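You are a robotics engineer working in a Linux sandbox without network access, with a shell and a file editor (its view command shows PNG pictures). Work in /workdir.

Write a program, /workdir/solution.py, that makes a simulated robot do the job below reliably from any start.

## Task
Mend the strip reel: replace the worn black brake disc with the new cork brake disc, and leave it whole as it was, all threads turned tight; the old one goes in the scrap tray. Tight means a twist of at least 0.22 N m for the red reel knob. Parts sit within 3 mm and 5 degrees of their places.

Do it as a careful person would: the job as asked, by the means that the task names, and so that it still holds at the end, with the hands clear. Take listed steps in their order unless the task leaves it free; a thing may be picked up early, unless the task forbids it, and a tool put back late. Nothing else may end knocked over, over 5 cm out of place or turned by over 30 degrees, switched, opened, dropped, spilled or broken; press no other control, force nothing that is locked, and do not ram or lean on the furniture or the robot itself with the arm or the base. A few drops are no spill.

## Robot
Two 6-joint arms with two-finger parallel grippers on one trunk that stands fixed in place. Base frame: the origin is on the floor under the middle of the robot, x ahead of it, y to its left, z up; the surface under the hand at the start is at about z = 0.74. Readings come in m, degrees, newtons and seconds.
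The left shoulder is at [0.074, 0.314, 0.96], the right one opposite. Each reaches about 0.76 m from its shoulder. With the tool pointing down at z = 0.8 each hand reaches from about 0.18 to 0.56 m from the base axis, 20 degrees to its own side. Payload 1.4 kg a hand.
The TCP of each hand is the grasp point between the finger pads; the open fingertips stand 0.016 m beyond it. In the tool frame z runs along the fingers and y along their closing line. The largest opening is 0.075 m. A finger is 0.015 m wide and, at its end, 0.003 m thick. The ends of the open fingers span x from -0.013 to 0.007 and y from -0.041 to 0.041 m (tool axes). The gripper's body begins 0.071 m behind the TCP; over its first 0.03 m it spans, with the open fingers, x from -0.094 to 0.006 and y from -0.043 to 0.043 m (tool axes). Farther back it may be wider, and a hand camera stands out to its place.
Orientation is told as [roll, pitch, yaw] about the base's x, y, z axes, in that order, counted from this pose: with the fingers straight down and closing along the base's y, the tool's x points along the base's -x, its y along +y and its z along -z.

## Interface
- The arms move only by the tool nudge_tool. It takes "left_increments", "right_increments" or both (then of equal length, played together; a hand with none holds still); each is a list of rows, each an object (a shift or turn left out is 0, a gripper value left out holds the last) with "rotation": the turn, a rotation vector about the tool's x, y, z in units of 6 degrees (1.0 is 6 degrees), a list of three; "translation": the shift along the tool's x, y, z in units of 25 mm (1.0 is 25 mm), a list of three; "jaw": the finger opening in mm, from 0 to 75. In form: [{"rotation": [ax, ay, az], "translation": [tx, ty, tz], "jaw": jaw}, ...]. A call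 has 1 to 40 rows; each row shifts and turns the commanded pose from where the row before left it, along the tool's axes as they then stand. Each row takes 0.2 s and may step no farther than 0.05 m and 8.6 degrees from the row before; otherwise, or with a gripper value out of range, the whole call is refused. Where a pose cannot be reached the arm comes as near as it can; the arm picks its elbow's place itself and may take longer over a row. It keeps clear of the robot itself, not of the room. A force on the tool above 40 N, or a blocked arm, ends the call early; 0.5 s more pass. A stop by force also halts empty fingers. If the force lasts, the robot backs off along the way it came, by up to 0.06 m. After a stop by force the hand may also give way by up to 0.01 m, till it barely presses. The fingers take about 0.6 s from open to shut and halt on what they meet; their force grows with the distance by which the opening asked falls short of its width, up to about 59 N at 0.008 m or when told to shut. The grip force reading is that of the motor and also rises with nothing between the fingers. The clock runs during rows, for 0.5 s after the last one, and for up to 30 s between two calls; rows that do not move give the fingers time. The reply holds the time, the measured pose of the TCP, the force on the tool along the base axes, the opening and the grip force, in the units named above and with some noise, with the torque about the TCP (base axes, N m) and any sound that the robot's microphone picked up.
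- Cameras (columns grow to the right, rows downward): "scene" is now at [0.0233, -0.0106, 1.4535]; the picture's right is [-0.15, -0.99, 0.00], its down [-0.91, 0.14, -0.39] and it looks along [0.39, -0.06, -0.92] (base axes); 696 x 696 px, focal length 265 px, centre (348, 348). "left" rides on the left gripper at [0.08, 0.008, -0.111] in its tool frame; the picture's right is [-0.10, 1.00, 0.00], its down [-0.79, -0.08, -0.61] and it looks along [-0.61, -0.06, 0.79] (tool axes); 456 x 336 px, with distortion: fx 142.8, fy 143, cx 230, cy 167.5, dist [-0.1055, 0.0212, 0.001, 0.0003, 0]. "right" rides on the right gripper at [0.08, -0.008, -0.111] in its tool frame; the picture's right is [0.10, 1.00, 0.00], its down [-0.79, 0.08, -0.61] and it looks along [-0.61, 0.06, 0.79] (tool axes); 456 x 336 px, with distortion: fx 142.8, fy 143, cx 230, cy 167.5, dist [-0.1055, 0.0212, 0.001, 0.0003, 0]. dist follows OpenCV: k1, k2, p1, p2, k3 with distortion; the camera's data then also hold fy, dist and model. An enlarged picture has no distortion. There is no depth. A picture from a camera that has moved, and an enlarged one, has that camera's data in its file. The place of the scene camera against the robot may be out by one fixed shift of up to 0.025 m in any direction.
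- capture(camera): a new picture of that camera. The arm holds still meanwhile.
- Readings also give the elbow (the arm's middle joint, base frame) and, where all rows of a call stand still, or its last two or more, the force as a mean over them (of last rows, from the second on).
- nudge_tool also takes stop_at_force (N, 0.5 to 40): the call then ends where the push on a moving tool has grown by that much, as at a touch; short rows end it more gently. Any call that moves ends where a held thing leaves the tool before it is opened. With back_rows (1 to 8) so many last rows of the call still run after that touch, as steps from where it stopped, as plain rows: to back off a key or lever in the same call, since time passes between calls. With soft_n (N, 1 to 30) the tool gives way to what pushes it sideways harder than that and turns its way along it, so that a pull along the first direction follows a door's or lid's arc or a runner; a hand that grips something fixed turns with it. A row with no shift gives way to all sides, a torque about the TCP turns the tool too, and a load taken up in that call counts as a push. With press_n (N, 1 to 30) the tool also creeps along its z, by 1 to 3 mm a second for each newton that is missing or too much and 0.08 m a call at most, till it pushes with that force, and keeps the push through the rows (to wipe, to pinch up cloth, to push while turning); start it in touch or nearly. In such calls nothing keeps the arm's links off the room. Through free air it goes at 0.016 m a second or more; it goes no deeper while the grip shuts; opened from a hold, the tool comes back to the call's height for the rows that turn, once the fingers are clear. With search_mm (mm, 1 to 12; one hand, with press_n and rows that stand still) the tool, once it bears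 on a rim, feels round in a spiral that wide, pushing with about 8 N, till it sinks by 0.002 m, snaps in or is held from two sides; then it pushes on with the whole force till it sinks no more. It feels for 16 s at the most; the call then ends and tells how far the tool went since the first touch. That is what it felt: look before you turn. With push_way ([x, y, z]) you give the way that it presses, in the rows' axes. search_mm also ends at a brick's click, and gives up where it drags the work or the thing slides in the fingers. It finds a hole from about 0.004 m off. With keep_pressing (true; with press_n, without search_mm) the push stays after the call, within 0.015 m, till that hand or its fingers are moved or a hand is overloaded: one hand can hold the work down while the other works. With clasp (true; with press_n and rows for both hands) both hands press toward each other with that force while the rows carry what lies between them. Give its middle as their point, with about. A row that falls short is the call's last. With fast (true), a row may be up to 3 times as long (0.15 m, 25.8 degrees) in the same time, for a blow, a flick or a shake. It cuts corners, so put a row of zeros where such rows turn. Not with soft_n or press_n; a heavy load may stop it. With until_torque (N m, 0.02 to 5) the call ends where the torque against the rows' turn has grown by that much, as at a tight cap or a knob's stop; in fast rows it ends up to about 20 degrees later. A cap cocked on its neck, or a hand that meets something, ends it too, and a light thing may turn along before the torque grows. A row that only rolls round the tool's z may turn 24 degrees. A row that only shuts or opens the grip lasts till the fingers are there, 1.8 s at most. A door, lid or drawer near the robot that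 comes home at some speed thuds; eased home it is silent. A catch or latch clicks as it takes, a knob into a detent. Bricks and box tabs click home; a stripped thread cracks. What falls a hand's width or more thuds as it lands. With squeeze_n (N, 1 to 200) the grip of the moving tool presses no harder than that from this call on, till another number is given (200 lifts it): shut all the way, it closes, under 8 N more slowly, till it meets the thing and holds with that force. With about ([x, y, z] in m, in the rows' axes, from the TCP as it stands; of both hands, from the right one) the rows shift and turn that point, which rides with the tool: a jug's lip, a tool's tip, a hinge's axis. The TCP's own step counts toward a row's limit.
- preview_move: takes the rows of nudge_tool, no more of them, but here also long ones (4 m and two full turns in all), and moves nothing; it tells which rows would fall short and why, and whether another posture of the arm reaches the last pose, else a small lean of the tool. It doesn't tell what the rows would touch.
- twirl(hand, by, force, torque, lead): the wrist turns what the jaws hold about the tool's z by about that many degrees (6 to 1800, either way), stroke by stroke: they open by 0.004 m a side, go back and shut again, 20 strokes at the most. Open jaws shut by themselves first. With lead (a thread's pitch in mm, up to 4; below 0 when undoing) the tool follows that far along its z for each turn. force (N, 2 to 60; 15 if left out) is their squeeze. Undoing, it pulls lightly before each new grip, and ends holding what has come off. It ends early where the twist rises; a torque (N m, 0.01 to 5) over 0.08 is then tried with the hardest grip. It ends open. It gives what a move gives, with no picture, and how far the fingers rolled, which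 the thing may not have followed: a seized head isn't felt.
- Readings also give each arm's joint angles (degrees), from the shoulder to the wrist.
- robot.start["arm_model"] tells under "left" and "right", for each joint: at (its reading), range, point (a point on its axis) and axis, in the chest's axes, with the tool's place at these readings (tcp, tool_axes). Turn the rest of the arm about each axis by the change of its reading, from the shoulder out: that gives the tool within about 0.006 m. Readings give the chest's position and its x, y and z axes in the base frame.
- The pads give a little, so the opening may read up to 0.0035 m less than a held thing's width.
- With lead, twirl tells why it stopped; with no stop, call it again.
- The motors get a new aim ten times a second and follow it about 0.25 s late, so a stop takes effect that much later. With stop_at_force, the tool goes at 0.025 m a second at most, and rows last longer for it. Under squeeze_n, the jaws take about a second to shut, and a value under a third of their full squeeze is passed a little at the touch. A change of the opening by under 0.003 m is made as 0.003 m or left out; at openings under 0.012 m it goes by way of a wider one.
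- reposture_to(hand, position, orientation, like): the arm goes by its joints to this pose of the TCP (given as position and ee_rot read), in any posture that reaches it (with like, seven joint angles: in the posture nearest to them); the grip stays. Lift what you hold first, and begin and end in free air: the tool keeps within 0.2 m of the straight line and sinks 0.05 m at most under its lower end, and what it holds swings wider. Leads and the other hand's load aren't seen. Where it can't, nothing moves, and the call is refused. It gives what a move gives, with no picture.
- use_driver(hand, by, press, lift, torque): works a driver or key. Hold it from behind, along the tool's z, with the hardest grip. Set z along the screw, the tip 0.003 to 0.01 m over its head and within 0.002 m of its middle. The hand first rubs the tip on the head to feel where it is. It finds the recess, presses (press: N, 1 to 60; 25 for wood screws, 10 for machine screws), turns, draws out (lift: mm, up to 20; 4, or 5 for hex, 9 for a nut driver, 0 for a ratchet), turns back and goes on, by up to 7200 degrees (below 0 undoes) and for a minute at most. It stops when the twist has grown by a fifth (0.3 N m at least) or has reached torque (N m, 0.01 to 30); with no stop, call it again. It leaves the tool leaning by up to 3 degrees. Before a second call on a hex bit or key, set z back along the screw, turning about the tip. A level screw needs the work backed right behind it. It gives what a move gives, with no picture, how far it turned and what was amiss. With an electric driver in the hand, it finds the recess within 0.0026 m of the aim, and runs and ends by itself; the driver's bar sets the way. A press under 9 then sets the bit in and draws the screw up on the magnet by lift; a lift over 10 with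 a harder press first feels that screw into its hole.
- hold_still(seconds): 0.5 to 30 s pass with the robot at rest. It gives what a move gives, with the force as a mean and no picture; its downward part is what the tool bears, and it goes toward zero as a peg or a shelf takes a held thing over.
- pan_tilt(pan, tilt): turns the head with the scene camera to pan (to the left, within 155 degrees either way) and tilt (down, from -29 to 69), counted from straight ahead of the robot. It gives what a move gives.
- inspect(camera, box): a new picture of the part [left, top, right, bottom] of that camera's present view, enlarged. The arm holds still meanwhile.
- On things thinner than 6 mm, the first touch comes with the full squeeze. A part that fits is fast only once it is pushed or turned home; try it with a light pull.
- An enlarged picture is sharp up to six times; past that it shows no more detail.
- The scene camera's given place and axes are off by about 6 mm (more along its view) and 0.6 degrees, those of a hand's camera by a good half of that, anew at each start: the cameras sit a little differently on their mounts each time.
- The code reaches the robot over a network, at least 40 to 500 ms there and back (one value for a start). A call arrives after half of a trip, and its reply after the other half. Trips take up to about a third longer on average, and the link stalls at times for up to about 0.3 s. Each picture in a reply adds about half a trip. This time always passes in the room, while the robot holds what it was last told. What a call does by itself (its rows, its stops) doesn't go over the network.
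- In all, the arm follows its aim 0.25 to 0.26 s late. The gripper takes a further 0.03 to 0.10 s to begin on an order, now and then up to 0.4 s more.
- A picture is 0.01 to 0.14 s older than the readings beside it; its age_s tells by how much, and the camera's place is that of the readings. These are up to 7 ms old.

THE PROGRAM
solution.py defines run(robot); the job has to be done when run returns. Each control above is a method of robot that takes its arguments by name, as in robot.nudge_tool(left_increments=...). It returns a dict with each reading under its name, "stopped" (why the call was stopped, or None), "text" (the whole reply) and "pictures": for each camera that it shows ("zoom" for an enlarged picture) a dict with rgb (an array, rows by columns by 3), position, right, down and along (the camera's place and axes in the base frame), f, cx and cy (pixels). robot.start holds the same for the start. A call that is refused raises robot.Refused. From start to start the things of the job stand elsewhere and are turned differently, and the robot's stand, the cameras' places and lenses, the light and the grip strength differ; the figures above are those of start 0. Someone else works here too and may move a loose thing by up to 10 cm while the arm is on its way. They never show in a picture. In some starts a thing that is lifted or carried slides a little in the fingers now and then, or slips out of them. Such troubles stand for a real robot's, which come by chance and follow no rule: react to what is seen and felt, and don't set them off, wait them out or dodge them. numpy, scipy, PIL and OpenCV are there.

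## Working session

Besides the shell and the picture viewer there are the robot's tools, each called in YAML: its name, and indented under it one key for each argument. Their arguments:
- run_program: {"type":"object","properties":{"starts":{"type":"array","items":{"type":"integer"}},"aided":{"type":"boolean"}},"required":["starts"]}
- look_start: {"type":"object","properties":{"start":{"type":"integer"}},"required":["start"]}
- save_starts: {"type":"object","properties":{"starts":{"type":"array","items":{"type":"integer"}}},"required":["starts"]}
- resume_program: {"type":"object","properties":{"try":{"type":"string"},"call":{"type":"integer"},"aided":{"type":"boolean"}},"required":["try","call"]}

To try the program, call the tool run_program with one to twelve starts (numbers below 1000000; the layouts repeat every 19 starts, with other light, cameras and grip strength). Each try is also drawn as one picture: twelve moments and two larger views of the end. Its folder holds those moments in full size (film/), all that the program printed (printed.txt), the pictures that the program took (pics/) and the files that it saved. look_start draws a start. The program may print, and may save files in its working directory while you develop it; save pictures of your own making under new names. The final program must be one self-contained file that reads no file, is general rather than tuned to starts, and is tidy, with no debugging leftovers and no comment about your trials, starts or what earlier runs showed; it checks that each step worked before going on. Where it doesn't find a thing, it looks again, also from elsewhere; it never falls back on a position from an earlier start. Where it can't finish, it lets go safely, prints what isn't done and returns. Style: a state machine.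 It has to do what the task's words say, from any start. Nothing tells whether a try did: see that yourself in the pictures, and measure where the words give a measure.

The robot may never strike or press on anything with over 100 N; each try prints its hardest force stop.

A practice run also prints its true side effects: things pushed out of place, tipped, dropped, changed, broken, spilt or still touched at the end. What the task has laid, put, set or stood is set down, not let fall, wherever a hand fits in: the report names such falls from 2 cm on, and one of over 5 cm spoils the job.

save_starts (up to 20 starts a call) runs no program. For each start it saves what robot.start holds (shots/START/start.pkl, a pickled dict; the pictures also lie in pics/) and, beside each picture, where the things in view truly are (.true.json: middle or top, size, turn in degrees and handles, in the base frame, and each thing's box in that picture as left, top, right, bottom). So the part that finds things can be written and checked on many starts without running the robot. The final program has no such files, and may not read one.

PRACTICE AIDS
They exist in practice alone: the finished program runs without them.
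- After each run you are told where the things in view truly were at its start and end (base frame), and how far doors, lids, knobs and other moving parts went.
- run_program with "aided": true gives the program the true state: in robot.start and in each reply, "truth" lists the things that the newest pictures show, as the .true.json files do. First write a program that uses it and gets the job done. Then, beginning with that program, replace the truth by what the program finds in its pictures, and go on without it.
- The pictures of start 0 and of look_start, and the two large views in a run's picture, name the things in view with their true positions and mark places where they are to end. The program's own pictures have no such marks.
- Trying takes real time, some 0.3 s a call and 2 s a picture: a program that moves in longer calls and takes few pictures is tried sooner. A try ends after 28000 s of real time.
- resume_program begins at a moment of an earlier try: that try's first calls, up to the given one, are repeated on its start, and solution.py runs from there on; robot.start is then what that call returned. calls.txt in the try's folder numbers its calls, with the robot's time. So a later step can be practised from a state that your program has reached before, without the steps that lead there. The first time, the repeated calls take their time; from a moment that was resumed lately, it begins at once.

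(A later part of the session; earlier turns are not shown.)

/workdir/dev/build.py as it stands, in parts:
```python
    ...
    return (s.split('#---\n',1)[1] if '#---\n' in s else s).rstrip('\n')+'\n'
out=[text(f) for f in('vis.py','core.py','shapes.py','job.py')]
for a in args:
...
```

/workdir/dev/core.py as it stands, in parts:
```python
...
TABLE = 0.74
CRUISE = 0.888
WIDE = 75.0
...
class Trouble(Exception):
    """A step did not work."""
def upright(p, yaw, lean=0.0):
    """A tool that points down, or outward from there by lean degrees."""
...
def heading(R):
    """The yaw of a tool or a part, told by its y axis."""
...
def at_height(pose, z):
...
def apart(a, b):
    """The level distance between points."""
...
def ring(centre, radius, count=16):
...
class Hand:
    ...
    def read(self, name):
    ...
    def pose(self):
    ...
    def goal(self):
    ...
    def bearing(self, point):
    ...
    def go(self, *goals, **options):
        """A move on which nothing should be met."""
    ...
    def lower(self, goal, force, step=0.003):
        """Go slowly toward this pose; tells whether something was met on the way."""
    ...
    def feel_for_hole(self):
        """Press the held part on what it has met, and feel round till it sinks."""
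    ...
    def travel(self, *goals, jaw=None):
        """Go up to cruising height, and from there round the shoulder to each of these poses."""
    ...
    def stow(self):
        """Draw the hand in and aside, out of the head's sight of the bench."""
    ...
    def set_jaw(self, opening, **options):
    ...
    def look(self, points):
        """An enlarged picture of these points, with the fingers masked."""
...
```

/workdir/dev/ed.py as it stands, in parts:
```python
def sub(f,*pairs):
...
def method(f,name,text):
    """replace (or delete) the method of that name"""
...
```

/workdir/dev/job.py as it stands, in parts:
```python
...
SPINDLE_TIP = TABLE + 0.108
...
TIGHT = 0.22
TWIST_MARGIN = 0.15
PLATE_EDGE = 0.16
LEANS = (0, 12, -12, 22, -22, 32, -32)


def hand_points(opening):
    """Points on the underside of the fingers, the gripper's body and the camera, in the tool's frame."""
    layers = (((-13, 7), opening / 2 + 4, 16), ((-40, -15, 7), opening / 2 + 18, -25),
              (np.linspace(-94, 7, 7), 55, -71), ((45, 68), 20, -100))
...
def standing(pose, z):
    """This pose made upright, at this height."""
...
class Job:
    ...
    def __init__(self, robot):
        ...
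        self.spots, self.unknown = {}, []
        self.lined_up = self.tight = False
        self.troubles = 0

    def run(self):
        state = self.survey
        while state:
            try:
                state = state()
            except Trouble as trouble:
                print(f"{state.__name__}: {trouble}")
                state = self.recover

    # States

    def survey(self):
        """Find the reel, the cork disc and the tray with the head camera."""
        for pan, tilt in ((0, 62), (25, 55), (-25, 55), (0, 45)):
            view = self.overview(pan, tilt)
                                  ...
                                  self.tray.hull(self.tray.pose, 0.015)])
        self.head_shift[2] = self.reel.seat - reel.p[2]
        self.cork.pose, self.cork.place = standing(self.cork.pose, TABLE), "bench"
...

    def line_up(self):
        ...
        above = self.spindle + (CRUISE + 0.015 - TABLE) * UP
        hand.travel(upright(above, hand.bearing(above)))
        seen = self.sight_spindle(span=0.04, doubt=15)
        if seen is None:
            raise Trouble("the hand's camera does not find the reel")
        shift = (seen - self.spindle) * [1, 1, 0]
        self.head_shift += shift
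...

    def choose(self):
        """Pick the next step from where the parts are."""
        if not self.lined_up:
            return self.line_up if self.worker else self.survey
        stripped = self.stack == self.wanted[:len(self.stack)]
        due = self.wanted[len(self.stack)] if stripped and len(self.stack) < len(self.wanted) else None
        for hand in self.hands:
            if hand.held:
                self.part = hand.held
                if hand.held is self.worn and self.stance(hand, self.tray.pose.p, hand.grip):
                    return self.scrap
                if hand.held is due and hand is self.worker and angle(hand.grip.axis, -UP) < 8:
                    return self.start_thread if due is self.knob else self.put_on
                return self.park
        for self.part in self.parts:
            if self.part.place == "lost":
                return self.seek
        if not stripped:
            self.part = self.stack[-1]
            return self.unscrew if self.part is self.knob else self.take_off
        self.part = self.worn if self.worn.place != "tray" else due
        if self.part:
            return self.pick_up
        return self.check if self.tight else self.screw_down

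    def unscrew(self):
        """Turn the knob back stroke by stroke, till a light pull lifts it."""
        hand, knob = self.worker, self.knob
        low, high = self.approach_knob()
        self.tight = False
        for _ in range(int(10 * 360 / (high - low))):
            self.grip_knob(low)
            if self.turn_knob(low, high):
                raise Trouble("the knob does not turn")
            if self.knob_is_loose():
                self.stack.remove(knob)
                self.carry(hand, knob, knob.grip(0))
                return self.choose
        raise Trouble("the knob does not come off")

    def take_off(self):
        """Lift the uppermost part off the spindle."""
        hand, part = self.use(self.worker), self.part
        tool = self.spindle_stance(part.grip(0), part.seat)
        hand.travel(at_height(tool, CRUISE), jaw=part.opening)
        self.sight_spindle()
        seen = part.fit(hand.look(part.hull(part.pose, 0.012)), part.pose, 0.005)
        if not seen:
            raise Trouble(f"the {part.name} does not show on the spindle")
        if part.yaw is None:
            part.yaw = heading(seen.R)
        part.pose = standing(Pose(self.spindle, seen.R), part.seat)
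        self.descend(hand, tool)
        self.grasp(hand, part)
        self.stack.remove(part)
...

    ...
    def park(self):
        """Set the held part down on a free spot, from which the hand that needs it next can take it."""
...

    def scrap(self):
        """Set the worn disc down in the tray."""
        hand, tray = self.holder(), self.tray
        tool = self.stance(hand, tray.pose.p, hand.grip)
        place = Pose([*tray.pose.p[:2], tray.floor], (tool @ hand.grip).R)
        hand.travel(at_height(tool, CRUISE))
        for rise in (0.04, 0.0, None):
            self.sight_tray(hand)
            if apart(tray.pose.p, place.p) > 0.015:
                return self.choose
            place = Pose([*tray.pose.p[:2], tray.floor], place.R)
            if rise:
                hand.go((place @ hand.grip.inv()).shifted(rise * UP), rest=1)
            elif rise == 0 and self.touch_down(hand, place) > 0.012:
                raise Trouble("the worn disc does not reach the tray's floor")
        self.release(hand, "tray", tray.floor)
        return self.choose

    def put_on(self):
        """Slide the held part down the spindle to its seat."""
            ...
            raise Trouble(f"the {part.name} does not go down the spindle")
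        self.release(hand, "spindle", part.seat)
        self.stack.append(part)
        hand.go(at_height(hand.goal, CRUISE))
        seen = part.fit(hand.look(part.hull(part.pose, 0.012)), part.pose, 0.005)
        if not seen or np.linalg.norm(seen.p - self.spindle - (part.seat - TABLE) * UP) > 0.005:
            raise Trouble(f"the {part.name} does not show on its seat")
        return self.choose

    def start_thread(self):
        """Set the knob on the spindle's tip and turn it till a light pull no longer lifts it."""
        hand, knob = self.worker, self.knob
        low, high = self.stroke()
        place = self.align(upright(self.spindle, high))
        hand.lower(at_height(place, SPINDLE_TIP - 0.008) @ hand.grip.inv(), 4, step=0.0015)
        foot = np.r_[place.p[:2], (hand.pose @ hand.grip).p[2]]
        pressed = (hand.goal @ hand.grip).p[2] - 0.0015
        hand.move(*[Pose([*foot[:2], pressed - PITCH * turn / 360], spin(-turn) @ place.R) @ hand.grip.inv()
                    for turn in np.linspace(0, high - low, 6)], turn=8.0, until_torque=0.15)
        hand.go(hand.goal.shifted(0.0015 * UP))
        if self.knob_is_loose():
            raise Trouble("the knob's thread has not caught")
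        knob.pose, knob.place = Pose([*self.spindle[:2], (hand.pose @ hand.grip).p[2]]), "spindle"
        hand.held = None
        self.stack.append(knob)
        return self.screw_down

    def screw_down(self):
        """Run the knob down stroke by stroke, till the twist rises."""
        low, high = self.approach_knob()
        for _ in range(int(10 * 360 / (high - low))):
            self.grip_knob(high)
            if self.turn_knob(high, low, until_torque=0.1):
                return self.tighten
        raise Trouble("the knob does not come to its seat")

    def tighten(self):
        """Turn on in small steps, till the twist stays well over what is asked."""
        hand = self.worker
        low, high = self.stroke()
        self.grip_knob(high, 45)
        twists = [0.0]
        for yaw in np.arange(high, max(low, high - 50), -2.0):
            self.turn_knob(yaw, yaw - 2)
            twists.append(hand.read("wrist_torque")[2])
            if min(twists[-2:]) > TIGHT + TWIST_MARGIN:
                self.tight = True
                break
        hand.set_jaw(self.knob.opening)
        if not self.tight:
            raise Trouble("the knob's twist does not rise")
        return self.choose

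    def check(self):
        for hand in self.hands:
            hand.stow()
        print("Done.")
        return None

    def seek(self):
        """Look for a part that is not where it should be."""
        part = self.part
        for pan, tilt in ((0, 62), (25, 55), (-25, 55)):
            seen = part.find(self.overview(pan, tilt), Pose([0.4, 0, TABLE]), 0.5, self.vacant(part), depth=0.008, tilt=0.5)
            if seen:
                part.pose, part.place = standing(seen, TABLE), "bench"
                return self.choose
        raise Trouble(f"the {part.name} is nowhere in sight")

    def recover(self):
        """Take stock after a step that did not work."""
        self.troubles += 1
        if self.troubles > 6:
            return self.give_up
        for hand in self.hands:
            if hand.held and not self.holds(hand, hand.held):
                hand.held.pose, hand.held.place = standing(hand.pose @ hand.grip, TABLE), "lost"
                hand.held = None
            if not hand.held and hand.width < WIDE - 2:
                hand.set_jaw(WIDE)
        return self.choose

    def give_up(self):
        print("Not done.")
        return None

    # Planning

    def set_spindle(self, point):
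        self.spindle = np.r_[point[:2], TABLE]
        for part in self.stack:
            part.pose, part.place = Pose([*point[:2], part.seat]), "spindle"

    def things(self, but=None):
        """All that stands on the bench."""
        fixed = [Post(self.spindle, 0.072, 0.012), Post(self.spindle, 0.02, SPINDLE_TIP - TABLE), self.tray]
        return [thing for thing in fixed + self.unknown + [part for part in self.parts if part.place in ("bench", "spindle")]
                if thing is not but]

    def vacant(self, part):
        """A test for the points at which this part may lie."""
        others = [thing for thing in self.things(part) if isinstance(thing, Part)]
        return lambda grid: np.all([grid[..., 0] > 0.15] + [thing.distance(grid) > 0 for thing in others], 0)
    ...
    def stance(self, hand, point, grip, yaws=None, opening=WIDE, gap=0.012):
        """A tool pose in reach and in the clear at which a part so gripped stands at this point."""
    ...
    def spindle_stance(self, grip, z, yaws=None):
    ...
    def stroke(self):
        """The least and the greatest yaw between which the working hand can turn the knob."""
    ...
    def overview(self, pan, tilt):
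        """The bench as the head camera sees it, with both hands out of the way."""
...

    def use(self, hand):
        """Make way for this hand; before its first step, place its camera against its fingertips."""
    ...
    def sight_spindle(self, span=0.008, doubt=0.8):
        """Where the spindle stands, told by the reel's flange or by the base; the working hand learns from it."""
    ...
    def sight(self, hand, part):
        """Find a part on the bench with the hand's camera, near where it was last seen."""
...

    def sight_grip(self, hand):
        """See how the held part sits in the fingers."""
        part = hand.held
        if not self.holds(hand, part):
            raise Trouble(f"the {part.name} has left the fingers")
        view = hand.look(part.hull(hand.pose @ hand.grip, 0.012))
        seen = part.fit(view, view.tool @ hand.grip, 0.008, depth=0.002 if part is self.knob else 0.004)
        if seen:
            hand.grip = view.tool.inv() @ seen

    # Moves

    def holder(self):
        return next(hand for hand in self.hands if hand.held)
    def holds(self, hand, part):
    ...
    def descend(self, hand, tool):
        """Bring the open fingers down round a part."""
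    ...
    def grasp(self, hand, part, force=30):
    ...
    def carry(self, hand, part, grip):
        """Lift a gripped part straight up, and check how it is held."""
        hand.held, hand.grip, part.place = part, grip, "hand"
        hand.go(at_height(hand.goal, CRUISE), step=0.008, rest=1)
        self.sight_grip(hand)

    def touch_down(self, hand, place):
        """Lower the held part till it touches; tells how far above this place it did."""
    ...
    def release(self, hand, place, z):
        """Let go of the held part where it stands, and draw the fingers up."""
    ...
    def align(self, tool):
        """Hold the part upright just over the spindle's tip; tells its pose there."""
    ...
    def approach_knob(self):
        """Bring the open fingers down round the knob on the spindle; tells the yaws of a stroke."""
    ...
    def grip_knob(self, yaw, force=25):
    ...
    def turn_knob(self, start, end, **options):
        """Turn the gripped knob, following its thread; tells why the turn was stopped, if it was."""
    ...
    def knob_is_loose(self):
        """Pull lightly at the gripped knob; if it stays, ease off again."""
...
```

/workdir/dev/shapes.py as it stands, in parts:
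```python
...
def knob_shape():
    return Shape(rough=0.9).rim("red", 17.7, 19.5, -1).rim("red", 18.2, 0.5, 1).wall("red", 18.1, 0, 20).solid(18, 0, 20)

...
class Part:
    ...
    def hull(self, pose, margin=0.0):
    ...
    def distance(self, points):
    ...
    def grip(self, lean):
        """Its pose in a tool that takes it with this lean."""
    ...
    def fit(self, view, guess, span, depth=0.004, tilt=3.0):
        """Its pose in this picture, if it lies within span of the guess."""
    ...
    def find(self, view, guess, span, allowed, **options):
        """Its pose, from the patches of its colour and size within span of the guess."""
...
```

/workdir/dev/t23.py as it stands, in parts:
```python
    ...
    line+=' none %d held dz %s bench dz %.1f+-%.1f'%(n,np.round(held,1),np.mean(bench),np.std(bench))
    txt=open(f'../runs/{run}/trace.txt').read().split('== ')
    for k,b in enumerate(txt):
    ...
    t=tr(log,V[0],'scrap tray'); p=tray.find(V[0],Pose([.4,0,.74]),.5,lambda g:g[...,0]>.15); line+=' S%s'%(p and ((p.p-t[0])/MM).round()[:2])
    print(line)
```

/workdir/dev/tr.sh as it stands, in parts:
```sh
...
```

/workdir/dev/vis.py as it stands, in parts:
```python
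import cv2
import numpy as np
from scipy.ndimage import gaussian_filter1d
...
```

View /workdir/v/a.png

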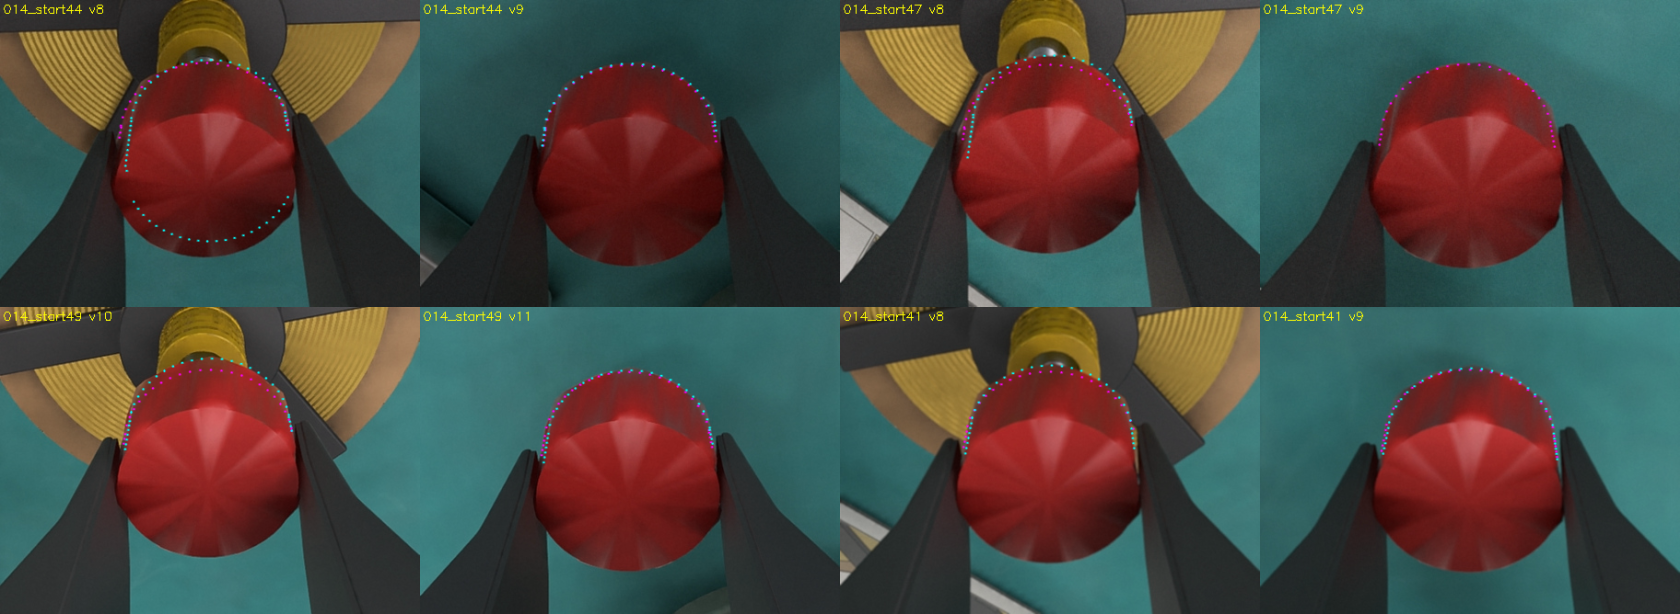

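```bash
cd /workdir/dev; python3 - <<'E'
from ed import *
sub('shapes.py',(""".wall("red", 18.1, 0, 20).solid(18, 0, 20)""",""".wall("red", 18.1, 0, 20).solid(17, 0, 19.5)"""))
E
cat > t26.py <<'E'
# slides: true pose of held things in the read tool frame over time
from vw import *
from job import *
import os
for run in sorted(os.listdir('../runs')):
    if not run.startswith(('011','014')): continue
    log,_=pickle.load(open(f'../runs/{run}/log.pkl','rb')); R={}; last={}; out=[]
    for n,(c,a,r) in enumerate(log):
        R.update({k:v for k,v in r.items() if k!='truth'})
        for t in r.get('truth',[]):
            if 'centre' not in t or t['name'] not in PARTS: continue
            for s in('left','right'):
                if s+'_position' not in R: continue
                T=Pose(R[s+'_position'],Rotation.from_euler('xyz',R[s+'_ee_rot'],degrees=True).as_matrix()@DOWN)
                q=T.inv().apply(t['centre'])/MM
                if R[s+'_grip_force']>8 and np.linalg.norm(q)<40 and abs(R[s+'_width']*1e3-2*PARTS[t['name']].core*1e3)<4:
                    k=(s,t['name'])
                    if k in last and n-last[k][0]<12 and (abs(q[2]-last[k][1][2])>2.5 or abs(t['tilt']-last[k][2])>2): out.append('#%d %s d%s tilt %s>%s'%(n,t['name'].split()[-1],(q-last[k][1]).round(1),last[k][2],t['tilt']))
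                    last[k]=(n,q,t['tilt'])
    print(run,' | '.join(out))
E
python3 t26.py; python3 - <<'E'
s=open('t23.py').read()
s=s[:s.index("    txt=open")]+"    print(line)\n"
open('t23b.py','w').write(s)
E
python3 t23b.py
```

```text
011_start0 #272 disc d[ 9.7 23.2  9.1] tilt 1>3 | #273 disc d[-0.3 -1.8 -2.8] tilt 3>3 | #274 disc d[ -9.3 -20.8  -6. ] tilt 3>5 | #276 disc d[ 0.5 -0.2  0.4] tilt 5>2
011_start16 #489 knob d[0.3 0.2 4.1] tilt 0>0 | #508 knob d[-1.4 -0.4  2.8] tilt 0>0
011_start18 #30 knob d[12.8 -3.4  2.9] tilt 0>0 | #46 knob d[-12.4   3.6  -3. ] tilt 0>0 | #55 knob d[13.3 -3.4  3. ] tilt 0>0 | #69 knob d[-10.9   3.7  -2.6] tilt 0>0 | #80 knob d[11.8 -3.4  2.6] tilt 0>0 | #96 knob d[12.8 -3.4  3. ] tilt 0>0 | #122 knob d[-12.    3.3  -2.9] tilt 0>0 | #123 knob d[11.5 -3.3  2.8] tilt 0>0 | #144 knob d[-8.  -5.6  3. ] tilt 0>0 | #161 spring d[-10.7   5.9  -3.4] tilt 0>0 | #339 spring d[10.5 -6.   2.8] tilt 0>0 | #375 knob d[-13.4   2.9  -2.6] tilt 0>0 | #401 knob d[-12.5   2.6  -2.6] tilt 0>0 | #410 knob d[-11.6   2.5  -2.6] tilt 0>0 | #414 knob d[12.  -2.3  2.9] tilt 0>0 | #427 knob d[12.  -2.8  3.1] tilt 0>0 | #431 knob d[12.5 -2.7  2.6] tilt 0>0 | #436 knob d[12.9 -2.8  2.8] tilt 0>0 | #442 knob d[12.2 -3.   3.2] tilt 0>0
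011_start5 #41 knob d[17.6  7.6 -2.9] tilt 0>0 | #51 knob d[18.3  6.9 -3. ] tilt 0>0 | #59 knob d[-18.6  -6.9   3.7] tilt 0>0 | #66 knob d[-18.2  -7.6   3.5] tilt 0>0 | #67 knob d[20.6  7.4 -3.5] tilt 0>0 | #77 knob d[18.3  7.4 -3.4] tilt 0>0 | #83 knob d[-18.9  -7.1   4.3] tilt 0>0 | #84 knob d[19.7  7.1 -2.9] tilt 0>0 | #90 knob d[19.   7.1 -3.4] tilt 0>0 | #99 knob d[-19.8  -7.1   3.6] tilt 0>0 | #100 knob d[19.6  6.8 -2.7] tilt 0>0 | #107 knob d[-18.5  -7.1   2.6] tilt 0>0 | #108 knob d[18.1  7.  -3.5] tilt 0>0 | #115 knob d[-19.1  -7.1   4.5] tilt 0>0 | #116 knob d[18.7  6.6 -3.1] tilt 0>0 | #125 knob d[-18.6  -7.3   2.9] tilt 0>0 | #132 knob d[-18.2  -7.5   2.5] tilt 0>0 | #133 knob d[18.1  7.  -2.7] tilt 0>0 | #361 knob d[-21.1  -7.5   4.3] tilt 0>0 | #375 knob d[17.3  7.1 -4.9] tilt 0>0 | #376 knob d[-18.2  -6.9   3.2] tilt 0>0 | #381 knob d[17.5  6.9 -3.6] tilt 0>0 | #382 knob d[-17.5  -7.1   2.5] tilt 0>0 | #388 knob d[18.2  7.3 -3.7] tilt 0>0 | #389 knob d[-18.6  -6.4   3. ] tilt 0>0 | #397 knob d[-17.9  -7.2   2.8] tilt 0>0 | #401 knob d[19.   7.3 -4.1] tilt 0>0 | #402 knob d[-18.9  -7.    3.3] tilt 0>0 | #408 knob d[19.   7.  -2.5] tilt 0>0 | #409 knob d[-18.4  -6.7   3.2] tilt 0>0 | #415 knob d[18.3  6.6 -2.7] tilt 0>0 | #419 knob d[18.   6.9 -3.1] tilt 0>0 | #420 knob d[-19.4  -7.    3.4] tilt 0>0 | #426 knob d[19.8  7.3 -2.6] tilt 0>0 | #427 knob d[-18.9  -7.5   3.2] tilt 0>0 | #434 knob d[18.   7.2 -5.7] tilt 0>0 | #440 knob d[-19.   -7.2   3.4] tilt 0>0
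014_start39 #28 knob d[ 0.9 -2.2  3.1] tilt 0>0 | #48 knob d[ 0.5 -2.2  3. ] tilt 0>0 | #55 knob d[-1.   2.2 -3.4] tilt 0>0 | #70 knob d[-2.   1.9 -4.1] tilt 0>0 | #71 knob d[ 1.7 -2.4  2.7] tilt 0>0 | #86 knob d[ 0.8 -1.7  2.9] tilt 0>0 | #91 knob d[-1.   1.8 -4. ] tilt 0>0 | #106 knob d[ 1.  -1.8  3. ] tilt 0>0 | #112 knob d[-1.1  1.9 -3.1] tilt 0>0 | #232 disc d[ 7.4 -0.1  3.3] tilt 0>1 | #254 disc d[ 0.4 -1.8 -2.8] tilt 0>0 | #386 knob d[-1.2 -2.   2.5] tilt 0>0 | #397 knob d[-0.3  1.9 -2.8] tilt 0>0 | #406 knob d[ 2.1 -1.6  3.1] tilt 0>0 | #412 knob d[-0.6  1.7 -2.6] tilt 0>0 | #421 knob d[ 1.  -1.9  3.4] tilt 0>0 | #425 knob d[-0.7 -2.   2.8] tilt 0>0 | #426 knob d[-1.   1.8 -2.9] tilt 0>0 | #430 knob d[ 1.1 -2.   3.1] tilt 0>0
014_start40 
014_start41 #231 disc d[ 0.6  2.4 -3.5] tilt 0>0 | #255 disc d[ 0.  -0.1 -2.6] tilt 1>1 | #305 keeper d[-0.6  1.4  1.6] tilt 0>3 | #308 keeper d[-0.1  0.3  0. ] tilt 3>0 | #363 knob d[-0.7 -2.2 -3.3] tilt 0>0
014_start42 #114 knob d[-5.5  0.1 -2.7] tilt 0>0 | #433 knob d[ 1.6  0.9 -2.9] tilt 0>0
014_start44 #29 knob d[-13.8   4.    4.6] tilt 0>0 | #37 knob d[14.  -4.1 -4.6] tilt 0>0 | #38 knob d[-14.3   4.3   3.3] tilt 0>0 | #46 knob d[-13.7   3.9   2.8] tilt 0>0 | #54 knob d[14.7 -3.9 -3.4] tilt 0>0 | #55 knob d[-13.7   4.    4.1] tilt 0>0 | #60 knob d[13.5 -4.5 -3.3] tilt 0>0 | #61 knob d[-14.1   4.6   3.7] tilt 0>0 | #67 knob d[14.6 -4.7 -5.3] tilt 0>0 | #68 knob d[-14.8   4.2   3.1] tilt 0>0 | #75 knob d[16.  -4.2 -3.6] tilt 0>0 | #76 knob d[-14.4   4.1   3.9] tilt 0>0 | #82 knob d[14.2 -4.1 -2.5] tilt 0>0 | #83 knob d[-15.1   4.4   2.8] tilt 0>0 | #91 knob d[14.1 -4.5 -4.4] tilt 0>0 | #92 knob d[-13.4   4.    3.8] tilt 0>0 | #98 knob d[14.1 -4.2 -3.4] tilt 0>0 | #99 knob d[-14.    4.    3.6] tilt 0>0 | #106 knob d[-13.5   4.2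   3.6] tilt 0>0 | #112 knob d[13.4 -4.3 -3.6] tilt 0>0 | #113 knob d[-13.3   4.3   4.4] tilt 0>0 | #119 knob d[14.1 -4.3 -3.2] tilt 0>0 | #120 knob d[-14.5   4.2   2.9] tilt 0>1 | #261 disc d[-9.9  4.3 -2.5] tilt 1>2 | #366 knob d[-15.8  -3.9   4.2] tilt 1>1 | #373 knob d[12.5 -4.5 -4.5] tilt 0>0 | #380 knob d[13.5 -4.1 -3.4] tilt 0>0 | #384 knob d[-14.4   4.3   4.3] tilt 0>0 | #385 knob d[14.4 -4.2 -3.5] tilt 0>0 | #389 knob d[-14.7   4.2   4.1] tilt 0>0 | #390 knob d[14.4 -4.3 -4.4] tilt 0>0 | #394 knob d[-13.8   4.2   4.5] tilt 0>0 | #395 knob d[13.  -4.1 -3.7] tilt 0>0 | #398 knob d[-13.1   4.2   2.7] tilt 0>0 | #399 knob d[13.7 -4.  -4.1] tilt 0>0 | #402 knob d[-13.3   3.9   3.2] tilt 0>0 | #403 knob d[13.5 -4.  -3.2] tilt 0>0 | #409 knob d[-13.7   4.    4.2] tilt 0>0 | #410 knob d[13.6 -4.2 -3.6] tilt 0>0 | #413 knob d[-13.7   4.2   4.4] tilt 0>0 | #414 knob d[14.4 -4.5 -4.4] tilt 0>0 | #417 knob d[-13.9   4.7   4.7] tilt 0>0 | #418 knob d[13.6 -4.6 -3.6] tilt 0>0 | #422 knob d[-14.5   4.3   4.1] tilt 0>0 | #423 knob d[14.8 -4.1 -3.4] tilt 0>0 | #429 knob d[-14.9   4.4   4.1] tilt 0>0 | #430 knob d[14.9 -0.4 -4.5] tilt 0>0 | #435 knob d[-13.4   0.4   5.3] tilt 0>0
014_start45 #38 knob d[ 0.8 -0.7 -2.6] tilt 0>0 | #213 disc d[ 0.5 -1.2  2.7] tilt 0>1
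014_start46 #31 knob d[ 6.5 -3.   3.1] tilt 0>0 | #43 knob d[-7.8  2.8 -3.3] tilt 0>0 | #50 knob d[ 6.1 -3.4  2.7] tilt 0>0 | #62 knob d[-7.6  2.9 -2.8] tilt 0>0 | #70 knob d[ 7.1 -3.1  3.1] tilt 0>0 | #75 knob d[-6.4  3.1 -3.6] tilt 0>0 | #101 knob d[ 6.7 -3.2  2.6] tilt 0>0 | #107 knob d[-7.2  3.5 -3.1] tilt 0>0
014_start47 #122 knob d[-5.6  1.8  2.5] tilt 1>1 | #142 spring d[ 9.2  4.4 -2.9] tilt 0>1 | #224 disc d[-4.6 -0.2  2.6] tilt 0>0 | #314 spring d[-4.  12.6 -3.4] tilt 0>0 | #355 knob d[-11.1  -1.8   3.1] tilt 0>0 | #363 knob d[10.3  2.2 -6.2] tilt 0>0
014_start48 #92 knob d[ 2.6 -0.  -4. ] tilt 0>0 | #93 knob d[-0.1 -0.3  2.7] tilt 0>0 | #243 disc d[ 2.9 -0.8  4.9] tilt 0>1 | #289 reel d[-0.3 -2.   5.6] tilt 0>2
014_start49 #38 knob d[ 4.6 -4.1  2.8] tilt 0>0 | #58 knob d[ 4.9 -3.8  3.2] tilt 0>0 | #63 knob d[-3.3  3.3 -3. ] tilt 0>0 | #80 knob d[ 5.1 -4.1  3.1] tilt 0>0 | #95 knob d[-5.6  3.8 -3.1] tilt 0>0 | #96 knob d[ 5.  -3.7  2.7] tilt 0>0 | #109 knob d[-3.7  3.5 -2.5] tilt 0>0 | #117 knob d[ 5.  -4.   2.9] tilt 0>0 | #227 disc d[-0.3 -0.3 -2.5] tilt 0>0 | #414 knob d[ 4.2 -2.4  4. ] tilt 0>0 | #418 knob d[ 4.6 -2.5  2.7] tilt 0>0 | #422 knob d[ 6.5 -2.7  2.7] tilt 0>0
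014_start52 #76 knob d[-1.5  1.6 -3.5] tilt 0>0 | #131 knob d[-0.9  1.6 -2.6] tilt 0>0 | #153 knob d[-1.7  1.8 -3.4] tilt 0>0 | #190 knob d[-2.   2.4 -3.7] tilt 0>0 | #214 knob d[-1.8  0.8 -3. ] tilt 0>0 | #230 knob d[-1.4  2.  -3.6] tilt 0>0 | #301 knob d[-0.9  2.2 -2.5] tilt 0>0 | #642 knob d[-1.8 -1.  -2.6] tilt 0>0 | #648 knob d[ 1.7 -2.   3.1] tilt 0>0 | #665 knob d[ 1.5 -2.   3.7] tilt 0>0 | #671 knob d[ 1.1 -1.9  2.5] tilt 0>0 | #683 knob d[ 2.  -2.   2.7] tilt 0>0 | #694 knob d[ 1.6 -2.   3.8] tilt 0>0 | #734 knob d[ 2.2 -2.4  3.1] tilt 0>0 | #759 knob d[ 1.8 -1.7  4.2] tilt 0>0 | #806 knob d[ 2.2 -2.1  3.7] tilt 0>0 | #818 knob d[ 1.3 -1.9  2.8] tilt 0>0 | #859 knob d[ 2.  -1.9  2.5] tilt 0>0
014_start55 #31 knob d[-13.3   3.8   2.7] tilt 0>0 | #45 knob d[13.  -3.8 -2.8] tilt 0>0 | #67 knob d[12.7 -4.  -2.9] tilt 0>0 | #76 knob d[-13.6   3.6   2.6] tilt 0>0 | #91 knob d[12.4 -3.7 -2.7] tilt 0>0 | #111 knob d[13.3 -3.9 -3.2] tilt 0>0 | #112 knob d[-13.3   3.7   3. ] tilt 0>0 | #124 knob d[ 6.2 -1.9 -3.2] tilt 1>1 | #197 disc d[10.  -9.7  3.6] tilt 0>1
011_start0 none 0 held dz [ 0.7 -4.3 -0.3  0.1] bench dz -0.4+-1.5
011_start16 none 0 held dz [ 0.1 -0.6  1.3 -0.3] bench dz 1.6+-0.9
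011_start18 none 0 held dz [-0.4 -3.5  0.1  0.8] bench dz -1.2+-1.8
011_start5 none 0 held dz [ 1.2 -1.7  0.2  1.1] bench dz -1.1+-0.6
014_start39 none 0 held dz [ 0.1 -1.4 -0.8 -0.6  0.2] bench dz -1.2+-1.1
014_start40 none 0 held dz [ 0.2 -1.3] bench dz -0.9+-0.9
014_start41 none 0 held dz [-0.7 -3.7 -1.8 -1.3] bench dz -3.0+-0.8
014_start42 none 0 held dz [-1.  -3.3 -1.2 -0.6] bench dz -3.0+-0.8
014_start44 none 0 held dz [ 0.3 -0.6  1.5  0. ] bench dz -0.5+-0.8
014_start45 none 0 held dz [ 0.3 -1. ] bench dz 0.3+-0.6
014_start46 none 0 held dz [ 0.1 -1.4] bench dz -0.1+-0.9
014_start47 none 0 held dz [-0.3 -1.4 -1.2 -0.1] bench dz -1.9+-1.1
014_start48 none 0 held dz [0.4 1. ] bench dz 1.3+-0.6
014_start49 none 0 held dz [-0.4 -4.7  0.9 -0.1] bench dz -2.0+-1.8
014_start52 none 0 held dz [-0.4 -2.9 -1.1 -1.8  0.2  1.5] bench dz -0.8+-2.5
014_start55 none 0 held dz [-0.6 -1.7] bench dz -2.6+-0.0
```

```bash
cd /workdir/dev; cp job.py job_v1.bak; python3 - <<'E'
from ed import *
sub('vis.py',("import cv2\n","from contextlib import suppress\n\nimport cv2\n"))
sub('job.py',
("LEANS = (0, 12, -12, 22, -22, 32, -32)\n","LEANS = (0, 12, -12, 22, -22, 32, -32)\nHEAD_VIEWS = ((0, 62), (25, 55), (-25, 55), (0, 45))\nMOST_TURNS = 12\nMOST_TROUBLES = 15\nMOST_STEPS = 300\n"),
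("""        self.lined_up = self.tight = False
        self.troubles = 0
""","""        self.lined_up = self.tight = self.cocked = False
        self.turns, self.thread_turns = 0.0, MOST_TURNS
        self.troubles = self.false_starts = 0
"""),
("for pan, tilt in ((0, 62), (25, 55), (-25, 55), (0, 45)):","for pan, tilt in HEAD_VIEWS:"),
("self.head_shift[2] = self.reel.seat - reel.p[2]","self.head_shift[2] += self.reel.seat - reel.p[2]"),
("""        hand.travel(upright(above, hand.bearing(above)))
        seen = self.sight_spindle(span=0.04, doubt=15)
        if seen is None:
            raise Trouble("the hand's camera does not find the reel")
""","""        for turn in (0, 35, -35):
            hand.travel(upright(above, hand.bearing(above) + turn))
            seen = self.sight_spindle(span=0.04, doubt=15)
            if seen is not None:
                break
        else:
            self.worker = self.reel.pose = self.cork.pose = self.tray.pose = None
            raise Trouble("the hand's camera does not find the reel")
"""),
)
method('job.py','run','''
    def run(self):
        state = self.survey
        for _ in range(MOST_STEPS):
            try:
                state = state()
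            except (Trouble, ValueError) as trouble:
                print(f"{state.__name__}: {trouble}")
                state = self.recover
            if state is None:
                return
        self.give_up()
''')
method('job.py','choose','''
    def choose(self):
        """Pick the next step from where the parts are."""
        if not self.lined_up:
            return self.line_up if self.worker else self.survey
        for self.part in [self.tray] + self.parts:
            if self.part.place == "lost":
                return self.seek
        stripped = self.stack == self.wanted[:len(self.stack)] and not self.cocked
        due = self.wanted[len(self.stack)] if stripped and len(self.stack) < len(self.wanted) else None
        for hand in self.hands:
            if hand.held:
                self.part = hand.held
                if hand.held is self.worn and self.stance(hand, self.tray.pose.p, hand.grip):
                    return self.scrap
                if hand.held is due and hand is self.worker and angle(hand.grip.axis, -UP) < 8:
                    return self.start_thread if due is self.knob else self.put_on
                return self.park
        if not stripped:
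            self.part = self.stack[-1]
            return self.unscrew if self.part is self.knob else self.take_off
        self.part = self.worn if self.worn.place != "tray" else due
        if self.part:
            return self.pick_up
        return self.check if self.tight else self.screw_down
''')
method('job.py','unscrew','''
    def unscrew(self):
        """Turn the knob back stroke by stroke, till a light pull lifts it."""
        hand, knob = self.worker, self.knob
        low, high = self.approach_knob()
        self.tight = False
        for _ in range(int(MOST_TURNS * 360 / (high - low))):
            self.grip_knob(low, 45 if self.turns < 0.1 else 25)
            if self.turn_knob(low, high):
                raise Trouble("the knob does not turn")
            if self.knob_is_loose():
                self.thread_turns, self.cocked = min(self.thread_turns, self.turns), False
                self.carry(hand, knob, knob.grip(0))
                return self.choose
        raise Trouble("the knob does not come off")
''')
method('job.py','take_off','''
    def take_off(self):
        """Lift the uppermost part off the spindle."""
        hand, part = self.use(self.worker), self.part
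        tool = self.spindle_stance(part.grip(0), part.seat)
        self.sight_seated(part, tool)
        if part.yaw is None:
            part.yaw = heading(part.pose.R)
        hand.travel(at_height(tool, CRUISE))
        self.descend(hand, tool)
        self.grasp(hand, part)
        self.carry(hand, part, tool.inv() @ part.pose)
        return self.choose
''')
method('job.py','scrap','''
    def scrap(self):
        """Set the worn disc down in the tray."""
        hand, tray = self.holder(), self.tray
        tool = self.stance(hand, tray.pose.p, hand.grip)
        place = Pose([*tray.pose.p[:2], tray.floor], (tool @ hand.grip).R)
        hand.travel(at_height(tool, CRUISE))
        for height in (CRUISE, tool.p[2] + 0.045):
            hand.go(at_height(tool, height), rest=1)
            if self.sight_tray(hand, place.p) < 0.042:
                return self.choose
        if self.touch_down(hand, place) > 0.012:
            raise Trouble("the worn disc does not reach the tray's floor")
        self.release(hand, "tray", tray.floor)
        if self.sight_tray(hand, place.p) < 0.02:
            self.worn.place = "bench"
            raise Trouble("the worn disc is not in the tray")
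        return self.choose
''')
sub('job.py',("""        self.release(hand, "spindle", part.seat)
        self.stack.append(part)
        hand.go(at_height(hand.goal, CRUISE))
        seen = part.fit(hand.look(part.hull(part.pose, 0.012)), part.pose, 0.005)
        if not seen or np.linalg.norm(seen.p - self.spindle - (part.seat - TABLE) * UP) > 0.005:
            raise Trouble(f"the {part.name} does not show on its seat")
        return self.choose
""","""        self.release(hand, "spindle", part.seat)
        self.sight_seated(part, hand.goal)
        return self.choose
"""))
method('job.py','start_thread','''
    def start_thread(self):
        """Set the knob on the spindle's tip and turn it till a light pull no longer lifts it."""
        hand, knob = self.worker, self.knob
        low, high = self.stroke()
        place = self.align(upright(self.spindle, high))
        hand.lower(at_height(place, SPINDLE_TIP - 0.008) @ hand.grip.inv(), 4, step=0.0015)
        if self.false_starts:
            hand.feel_for_hole()
        hand.go(hand.goal.shifted(-0.0015 * UP))
        knob.place, hand.held, self.turns = "spindle", None, self.thread_turns
        self.stack.append(knob)
        for _ in range(3):
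            if not self.turn_knob(self.knob_yaw(), low, until_torque=0.15):
                break
        hand.go(hand.goal.shifted(0.0015 * UP))
        if self.knob_is_loose():
            self.false_starts += 1
            self.carry(hand, knob, hand.grip)
            raise Trouble("the knob's thread has not caught")
        return self.screw_down
''')
method('job.py','screw_down','''
    def screw_down(self):
        """Run the knob down stroke by stroke, till the twist rises."""
        low, high = self.approach_knob()
        while self.turns > -3:
            self.grip_knob(high)
            if self.turn_knob(high, low, until_torque=0.1):
                return self.tighten
        self.cocked = True
        raise Trouble("the knob does not come to its seat")
''')
method('job.py','tighten','''
    def tighten(self):
        """Turn on in small steps, till the twist stays well over what is asked."""
        hand = self.worker
        low, high = self.stroke()
        early = self.turns > self.thread_turns - 2
        self.grip_knob(high, 45)
        twists = [0.0]
        for yaw in np.arange(high, max(low, high - 50), -2.0):
            self.turn_knob(yaw, yaw - 2)
            twists.append(hand.read("wrist_torque")[2])
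            if min(twists[-2:]) > TIGHT + (0 if early else TWIST_MARGIN):
                break
        else:
            return self.screw_down
        hand.set_jaw(self.knob.opening)
        self.tight, self.cocked = not early, early
        if early:
            raise Trouble("the knob binds before it comes to its seat")
        self.turns = 0.0
        return self.choose
''')
method('job.py','check','''
    def check(self):
        """See that the tight knob sits on its seat, and draw the hands clear."""
        self.knob.pose = at_height(self.knob.pose, self.knob.seat)
        self.sight_seated(self.knob, self.spindle_stance(self.knob.grip(0), self.knob.seat))
        for hand in self.hands:
            hand.stow()
        print("Done: the cork disc is in, the knob is tight and the worn disc lies in the tray.")
        return None
''')
method('job.py','seek','''
    def seek(self):
        """Look for a thing that is not where it should be: on the spindle, then on the bench."""
        part = self.part
        last = standing(part.pose, TABLE)
        if part in self.wanted[len(self.stack):][:1] + [self.worn] * (not self.stack) and apart(last.p, self.spindle) < 0.06:
            for z in (part.seat, part.seat + 0.008):
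                with suppress(Trouble):
                    part.pose, part.place = Pose([*self.spindle[:2], z], last.R), "spindle"
                    self.stack.append(part)
                    self.sight_seated(part, self.spindle_stance(part.grip(0), part.seat))
                    if part is self.knob and z > part.seat:
                        self.turns, self.cocked = self.thread_turns, True
                    return self.choose
        for view in self.views_round(last.p):
            for span in (0.15, 0.5):
                seen = part.find(view, last, span, self.vacant(part), depth=0.008, tilt=1.0)
                if seen:
                    scrapped = part is self.worn and self.tray.distance(seen.p) < -0.02
                    part.pose, part.place = standing(seen, TABLE), "tray" if scrapped else "bench"
                    return self.choose
        print(f"The {part.name} is nowhere in sight.")
        return self.give_up
''')
method('job.py','recover','''
    def recover(self):
        """Take stock after a step that did not work."""
        self.troubles += 1
        if self.troubles > MOST_TROUBLES:
            return self.give_up
        for hand in self.hands:
            if hand.held and not self.holds(hand, hand.held):
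                hand.held.pose, hand.held.place = hand.pose @ hand.grip, "lost"
                hand.held = None
            if not hand.held and hand.read("grip_force") > 4:
                hand.set_jaw(min(hand.width + 18, WIDE))
        return self.choose
''')
method('job.py','give_up','''
    def give_up(self):
        """Set down what is held, draw the hands clear and tell what is not done."""
        for hand in self.hands:
            with suppress(Trouble, ValueError):
                if hand.held:
                    self.part = hand.held
                    self.park()
            with suppress(Trouble, ValueError):
                if hand.held:
                    hand.lower(at_height(hand.goal, TABLE), 5)
                hand.set_jaw(WIDE)
                hand.stow()
        undone = [f"the {part.name} is not on the spindle" for part in self.wanted if part not in self.stack and self.stack[:1] != [self.worn]]
        undone += ["the brake disc is not replaced"] * (self.cork not in self.stack)
        undone += ["the worn disc is not in the tray"] * (self.worn.place != "tray")
        undone += ["the knob is not known to be tight"] * (not self.tight)
        print("Not done: " + "; ".join(undone or ["the last check"]) + ".")
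        return None
''')
method('job.py','sight_tray','''
    def sight_seated(self, part, tool):
        """See that a part is where it should be on the spindle: from above this pose, else from other sides."""
        hand = self.use(self.worker)
        seat = Pose([*self.spindle[:2], part.pose.p[2]], part.pose.R)
        for yaw in (heading(tool.R), *np.linspace(*self.stroke(), 3)):
            hand.travel(upright([*tool.p[:2], CRUISE], yaw), jaw=part.opening)
            self.sight_spindle()
            seen = part.fit(hand.look(part.hull(seat, 0.012)), seat, 0.005)
            if seen and np.linalg.norm(seen.p - seat.p) < 0.005:
                part.pose = standing(Pose(seat.p, seen.R), seat.p[2])
                return
        self.stack.remove(part)
        part.place = "lost"
        raise Trouble(f"the {part.name} does not show on its seat")

    def sight_tray(self, hand, point):
        """Find the tray with the hand's camera; tells how far inside its rim this point lies."""
        tray = self.tray
        for again in (False, True):
            if again:
                hand.travel()
            view = hand.look(ring(tray.pose.p, 0.18))
            if hand.held:
                view.cover(hand.held.hull(view.tool @ hand.grip, 0.002))
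            seen = tray.find(view, tray.pose, 0.12, self.vacant(tray))
            if seen:
                tray.pose = seen
                return -tray.distance(point)
        tray.place = "lost"
        raise Trouble("the tray is not where it was")
''')
method('job.py','sight_grip','''
    def sight_grip(self, hand):
        """Feel that the part is still held, and see how it sits in the fingers."""
        part = hand.held
        if not self.holds(hand, part):
            raise Trouble(f"the {part.name} has left the fingers")
        for span, tilt in ((0.008, 3.0), (0.016, 8.0)):
            view = hand.look(part.hull(hand.pose @ hand.grip, span + 0.004))
            seen = part.fit(view, view.tool @ hand.grip, span, depth=span / 2, tilt=tilt)
            if seen:
                hand.grip = view.tool.inv() @ seen
                return
''')
sub('job.py',("""    def use(self, hand):""",'''    def views_round(self, point):
        """Pictures of the bench round this point: from the head, then from the hands."""
        for pan, tilt in HEAD_VIEWS[:3]:
            yield self.overview(pan, tilt)
        for hand in self.hands:
            for spot in ring(point, 0.07, 4):
                tool = self.stance(hand, spot, self.cork.grip(0))
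                if tool:
                    self.use(hand).travel(at_height(tool, CRUISE + 0.02))
                    yield hand.look(ring(point, 0.2))

    def use(self, hand):'''),
("""        hand.held, hand.grip, part.place = part, grip, "hand"
""","""        hand.held, hand.grip, part.place = part, grip, "hand"
        if part in self.stack:
            self.stack.remove(part)
"""),
("""        hand.held = None
        hand.go(at_height(hand.goal, min(hand.goal.p[2] + 0.045""","""        hand.held = None
        if place == "spindle":
            self.stack.append(part)
        hand.go(at_height(hand.goal, min(hand.goal.p[2] + 0.045"""),
)
E
sed -n '/def at_knob/,$p' job.py | head -5; grep -h "== unscrew" -A14 ../runs/014_start44/trace.txt | cut -c1-150 | head -16; for r in ../runs/01[14]_*; do grep -h "fit v" $r/trace.txt | head -0; done; grep -n "tips" ../runs/014_start39/trace.txt; ./tr.sh 014_start39 '== start_thread' 22
```

```text
    def at_knob(self, yaw):
        return Pose(self.knob.pose.p, spin(yaw)) @ self.knob.grip(0).inv()

    def approach_knob(self):
        """Bring the open fingers down round the knob on the spindle; tells the yaws of a stroke."""
== unscrew knob call 20 t39
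   #21 t44 l n16  p [427.  124.  888.5] yaw -25.7 F [-0.9, -0.1, -0.8] Tz 0.0 w 55.0 0.1  
   #22 t45 l n2  p [424.6 126.3 879.3] yaw -25.3 F [1.1, -0.7, 1.1] Tz -0.01 w 55.0 0.1  
   #23 t46 l n2  p [427.  126.7 877.6] yaw -25.1 F [-1.6, -0.4, -0.1] Tz -0.03 w 55.0 0.0  
   #24 t47 l n6 {'stop_at_force': 6} p [426.6 127.6 856.1] yaw -25.4 F [-0.1, -0.2, 0.9] Tz 0.04 w 55.0 0.0  
   #25 t48 l n2  p [426.6 127.6 856. ] yaw -25.4 F [0.8, -0.9, -0.9] Tz 0.01 w 55.0 0.0  
   #26 t52 l n14  p [425.3 128.1 855.9] yaw -115.0 F [0.7, -0.1, 0.7] Tz 0.02 w 55.0 0.0  
   #27 t53 l n2  p [427.6 125.9 857.2] yaw -115.5 F [-0.8, 0.7, -0.4] Tz -0.01 w 55.0 0.2  
   #28 t54 l n2  p [426.8 126.6 856. ] yaw -115.4 F [1.2, -1.1, 0.8] Tz 0.0 w 55.0 0.1  
   #29 t56 l n2 {'squeeze_n': 25} p [426.7 126.7 855.5] yaw -115.4 F [0.5, 0.7, -0.1] Tz -0.03 w 36.9 22.2  
   #30 t62 l n25  p [426.3 127.2 855.9] yaw 64.2 F [0.8, -2.3, -0.4] Tz -0.02 w 36.9 22.2  
   #31 t62 l n2  p [425.9 126.8 857. ] yaw 64.6 F [3.2, -2.4, -4.6] Tz -0.05 w 36.9 21.8  
   #32 t63 l n1  p [426.3 126.6 855.9] yaw 64.7 F [1.8, -1.8, -0.5] Tz -0.03 w 36.9 21.9  
   #33 t64 l n2  p [425.5 126.7 857. ] yaw 64.7 F [1.0, 0.0, 0.5] Tz -0.02 w 55.9 0.0  
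   #34 t70 l n26  p [424.6 127.3 855.9] yaw -115.3 F [1.0, -0.6, -0.2] Tz 0.01 w 55.9 0.1  
9:   tips left True [ 1.1 -1.5  3.8]
226:   tips right False [0. 0. 0.]
229:   tips right True [ 2.1  3.  -4.6]
== start_thread knob call 357 t774
 #358 t779 l n16 p [419.4 131.4 887.9] yaw 64.7 F [0.5, -0.8, 0.2] Tz -0.02 w 36.9 26.9 
 fit v82 knob [419.3 131. 866.2] d [ 0. -0.1 0.1] tilt [-0.2 0.3] yaw 69 true [425. 129. 870.] 101.0 0
 spindle v83 [ 0.2 -1.3 46.6]
 #361 t782 l n2 p [418.9 130.5 876.9] yaw 64.8 F [0.8, 0.2, 0.1] Tz -0.01 w 36.9 27.5 
 #362 t783 l n2 p [421.5 130.3 875.9] yaw 65.1 F [-0.4, 0.1, 0.7] Tz -0.04 w 36.9 27.3 
 #363 t784 l n2 p [420.3 130.3 874.4] yaw 65.1 F [0.5, -0.4, -0.2] Tz -0.01 w 36.9 27.0 
 #364 t788 l n11 sf4 p [421.5 132.2 863.3] yaw 65.2 F [-0.2, 0.8, -0.4] Tz 0.0 w 36.9 27.2 STOP11 force
 #365 t789 l n26 {'until_torque': 0.15} p [421.4 131.9 863.3] yaw 63.7 F [2.5, 0.4, 2.9] Tz -0.04 w 36.9 26.5 STOP3 the torque grew by the amount asked; the commanded pos
 #366 t790 l n1 p [421.5 132.3 863.5] yaw 63.7 F [0.3, -0.6, -1.7] Tz -0.01 w 36.9 26.4 
 #367 t792 l n2 p [421.3 132.1 866.4] yaw 63.7 F [0.1, 0.2, -0.7] Tz 0.01 w 36.9 26.3 
 #368 t793 l n2 p [421.2 132. 871. ] yaw 63.7 F [2.1, -0.5, -0.2] Tz -0.01 w 36.9 26.1 
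!! the knob's thread has not caught
== recover knob call 368 t793
 #369 t794 r n2 p [ 222.9 -501.2 979.9] yaw -29.8 F [0.2, -0.9, 0.5] Tz -0.03 w 75.0 0.1 
== start_thread knob call 369 t794
 #370 t796 l n3 p [419.7 131.7 888.7] yaw 64.9 F [-0.8, 0.3, -0.6] Tz -0.03 w 36.9 26.7 
 fit v84 knob [419.5 131.3 866.9] d [ 0.1 0.3 -0.1] tilt [0. 0.2] yaw 69 true [425. 128. 870.] 100.0 1
 spindle v85 [ 0.5 -0.1 46.9]
 #373 t799 l n2 p [421.5 131.1 877.1] yaw 64.8 F [0.6, 0.3, 0.4] Tz -0.08 w 36.9 26.6 
 #374 t800 l n2 p [421.2 131. 875.6] yaw 65.0 F [3.0, -0.8, -0.3] Tz 0.01 w 36.9 26.7 
 #375 t801 l n2 p [419.6 131.2 874.4] yaw 65.0 F [0.1, -0.4, 0.5] Tz -0.01 w 36.9 26.9 
```

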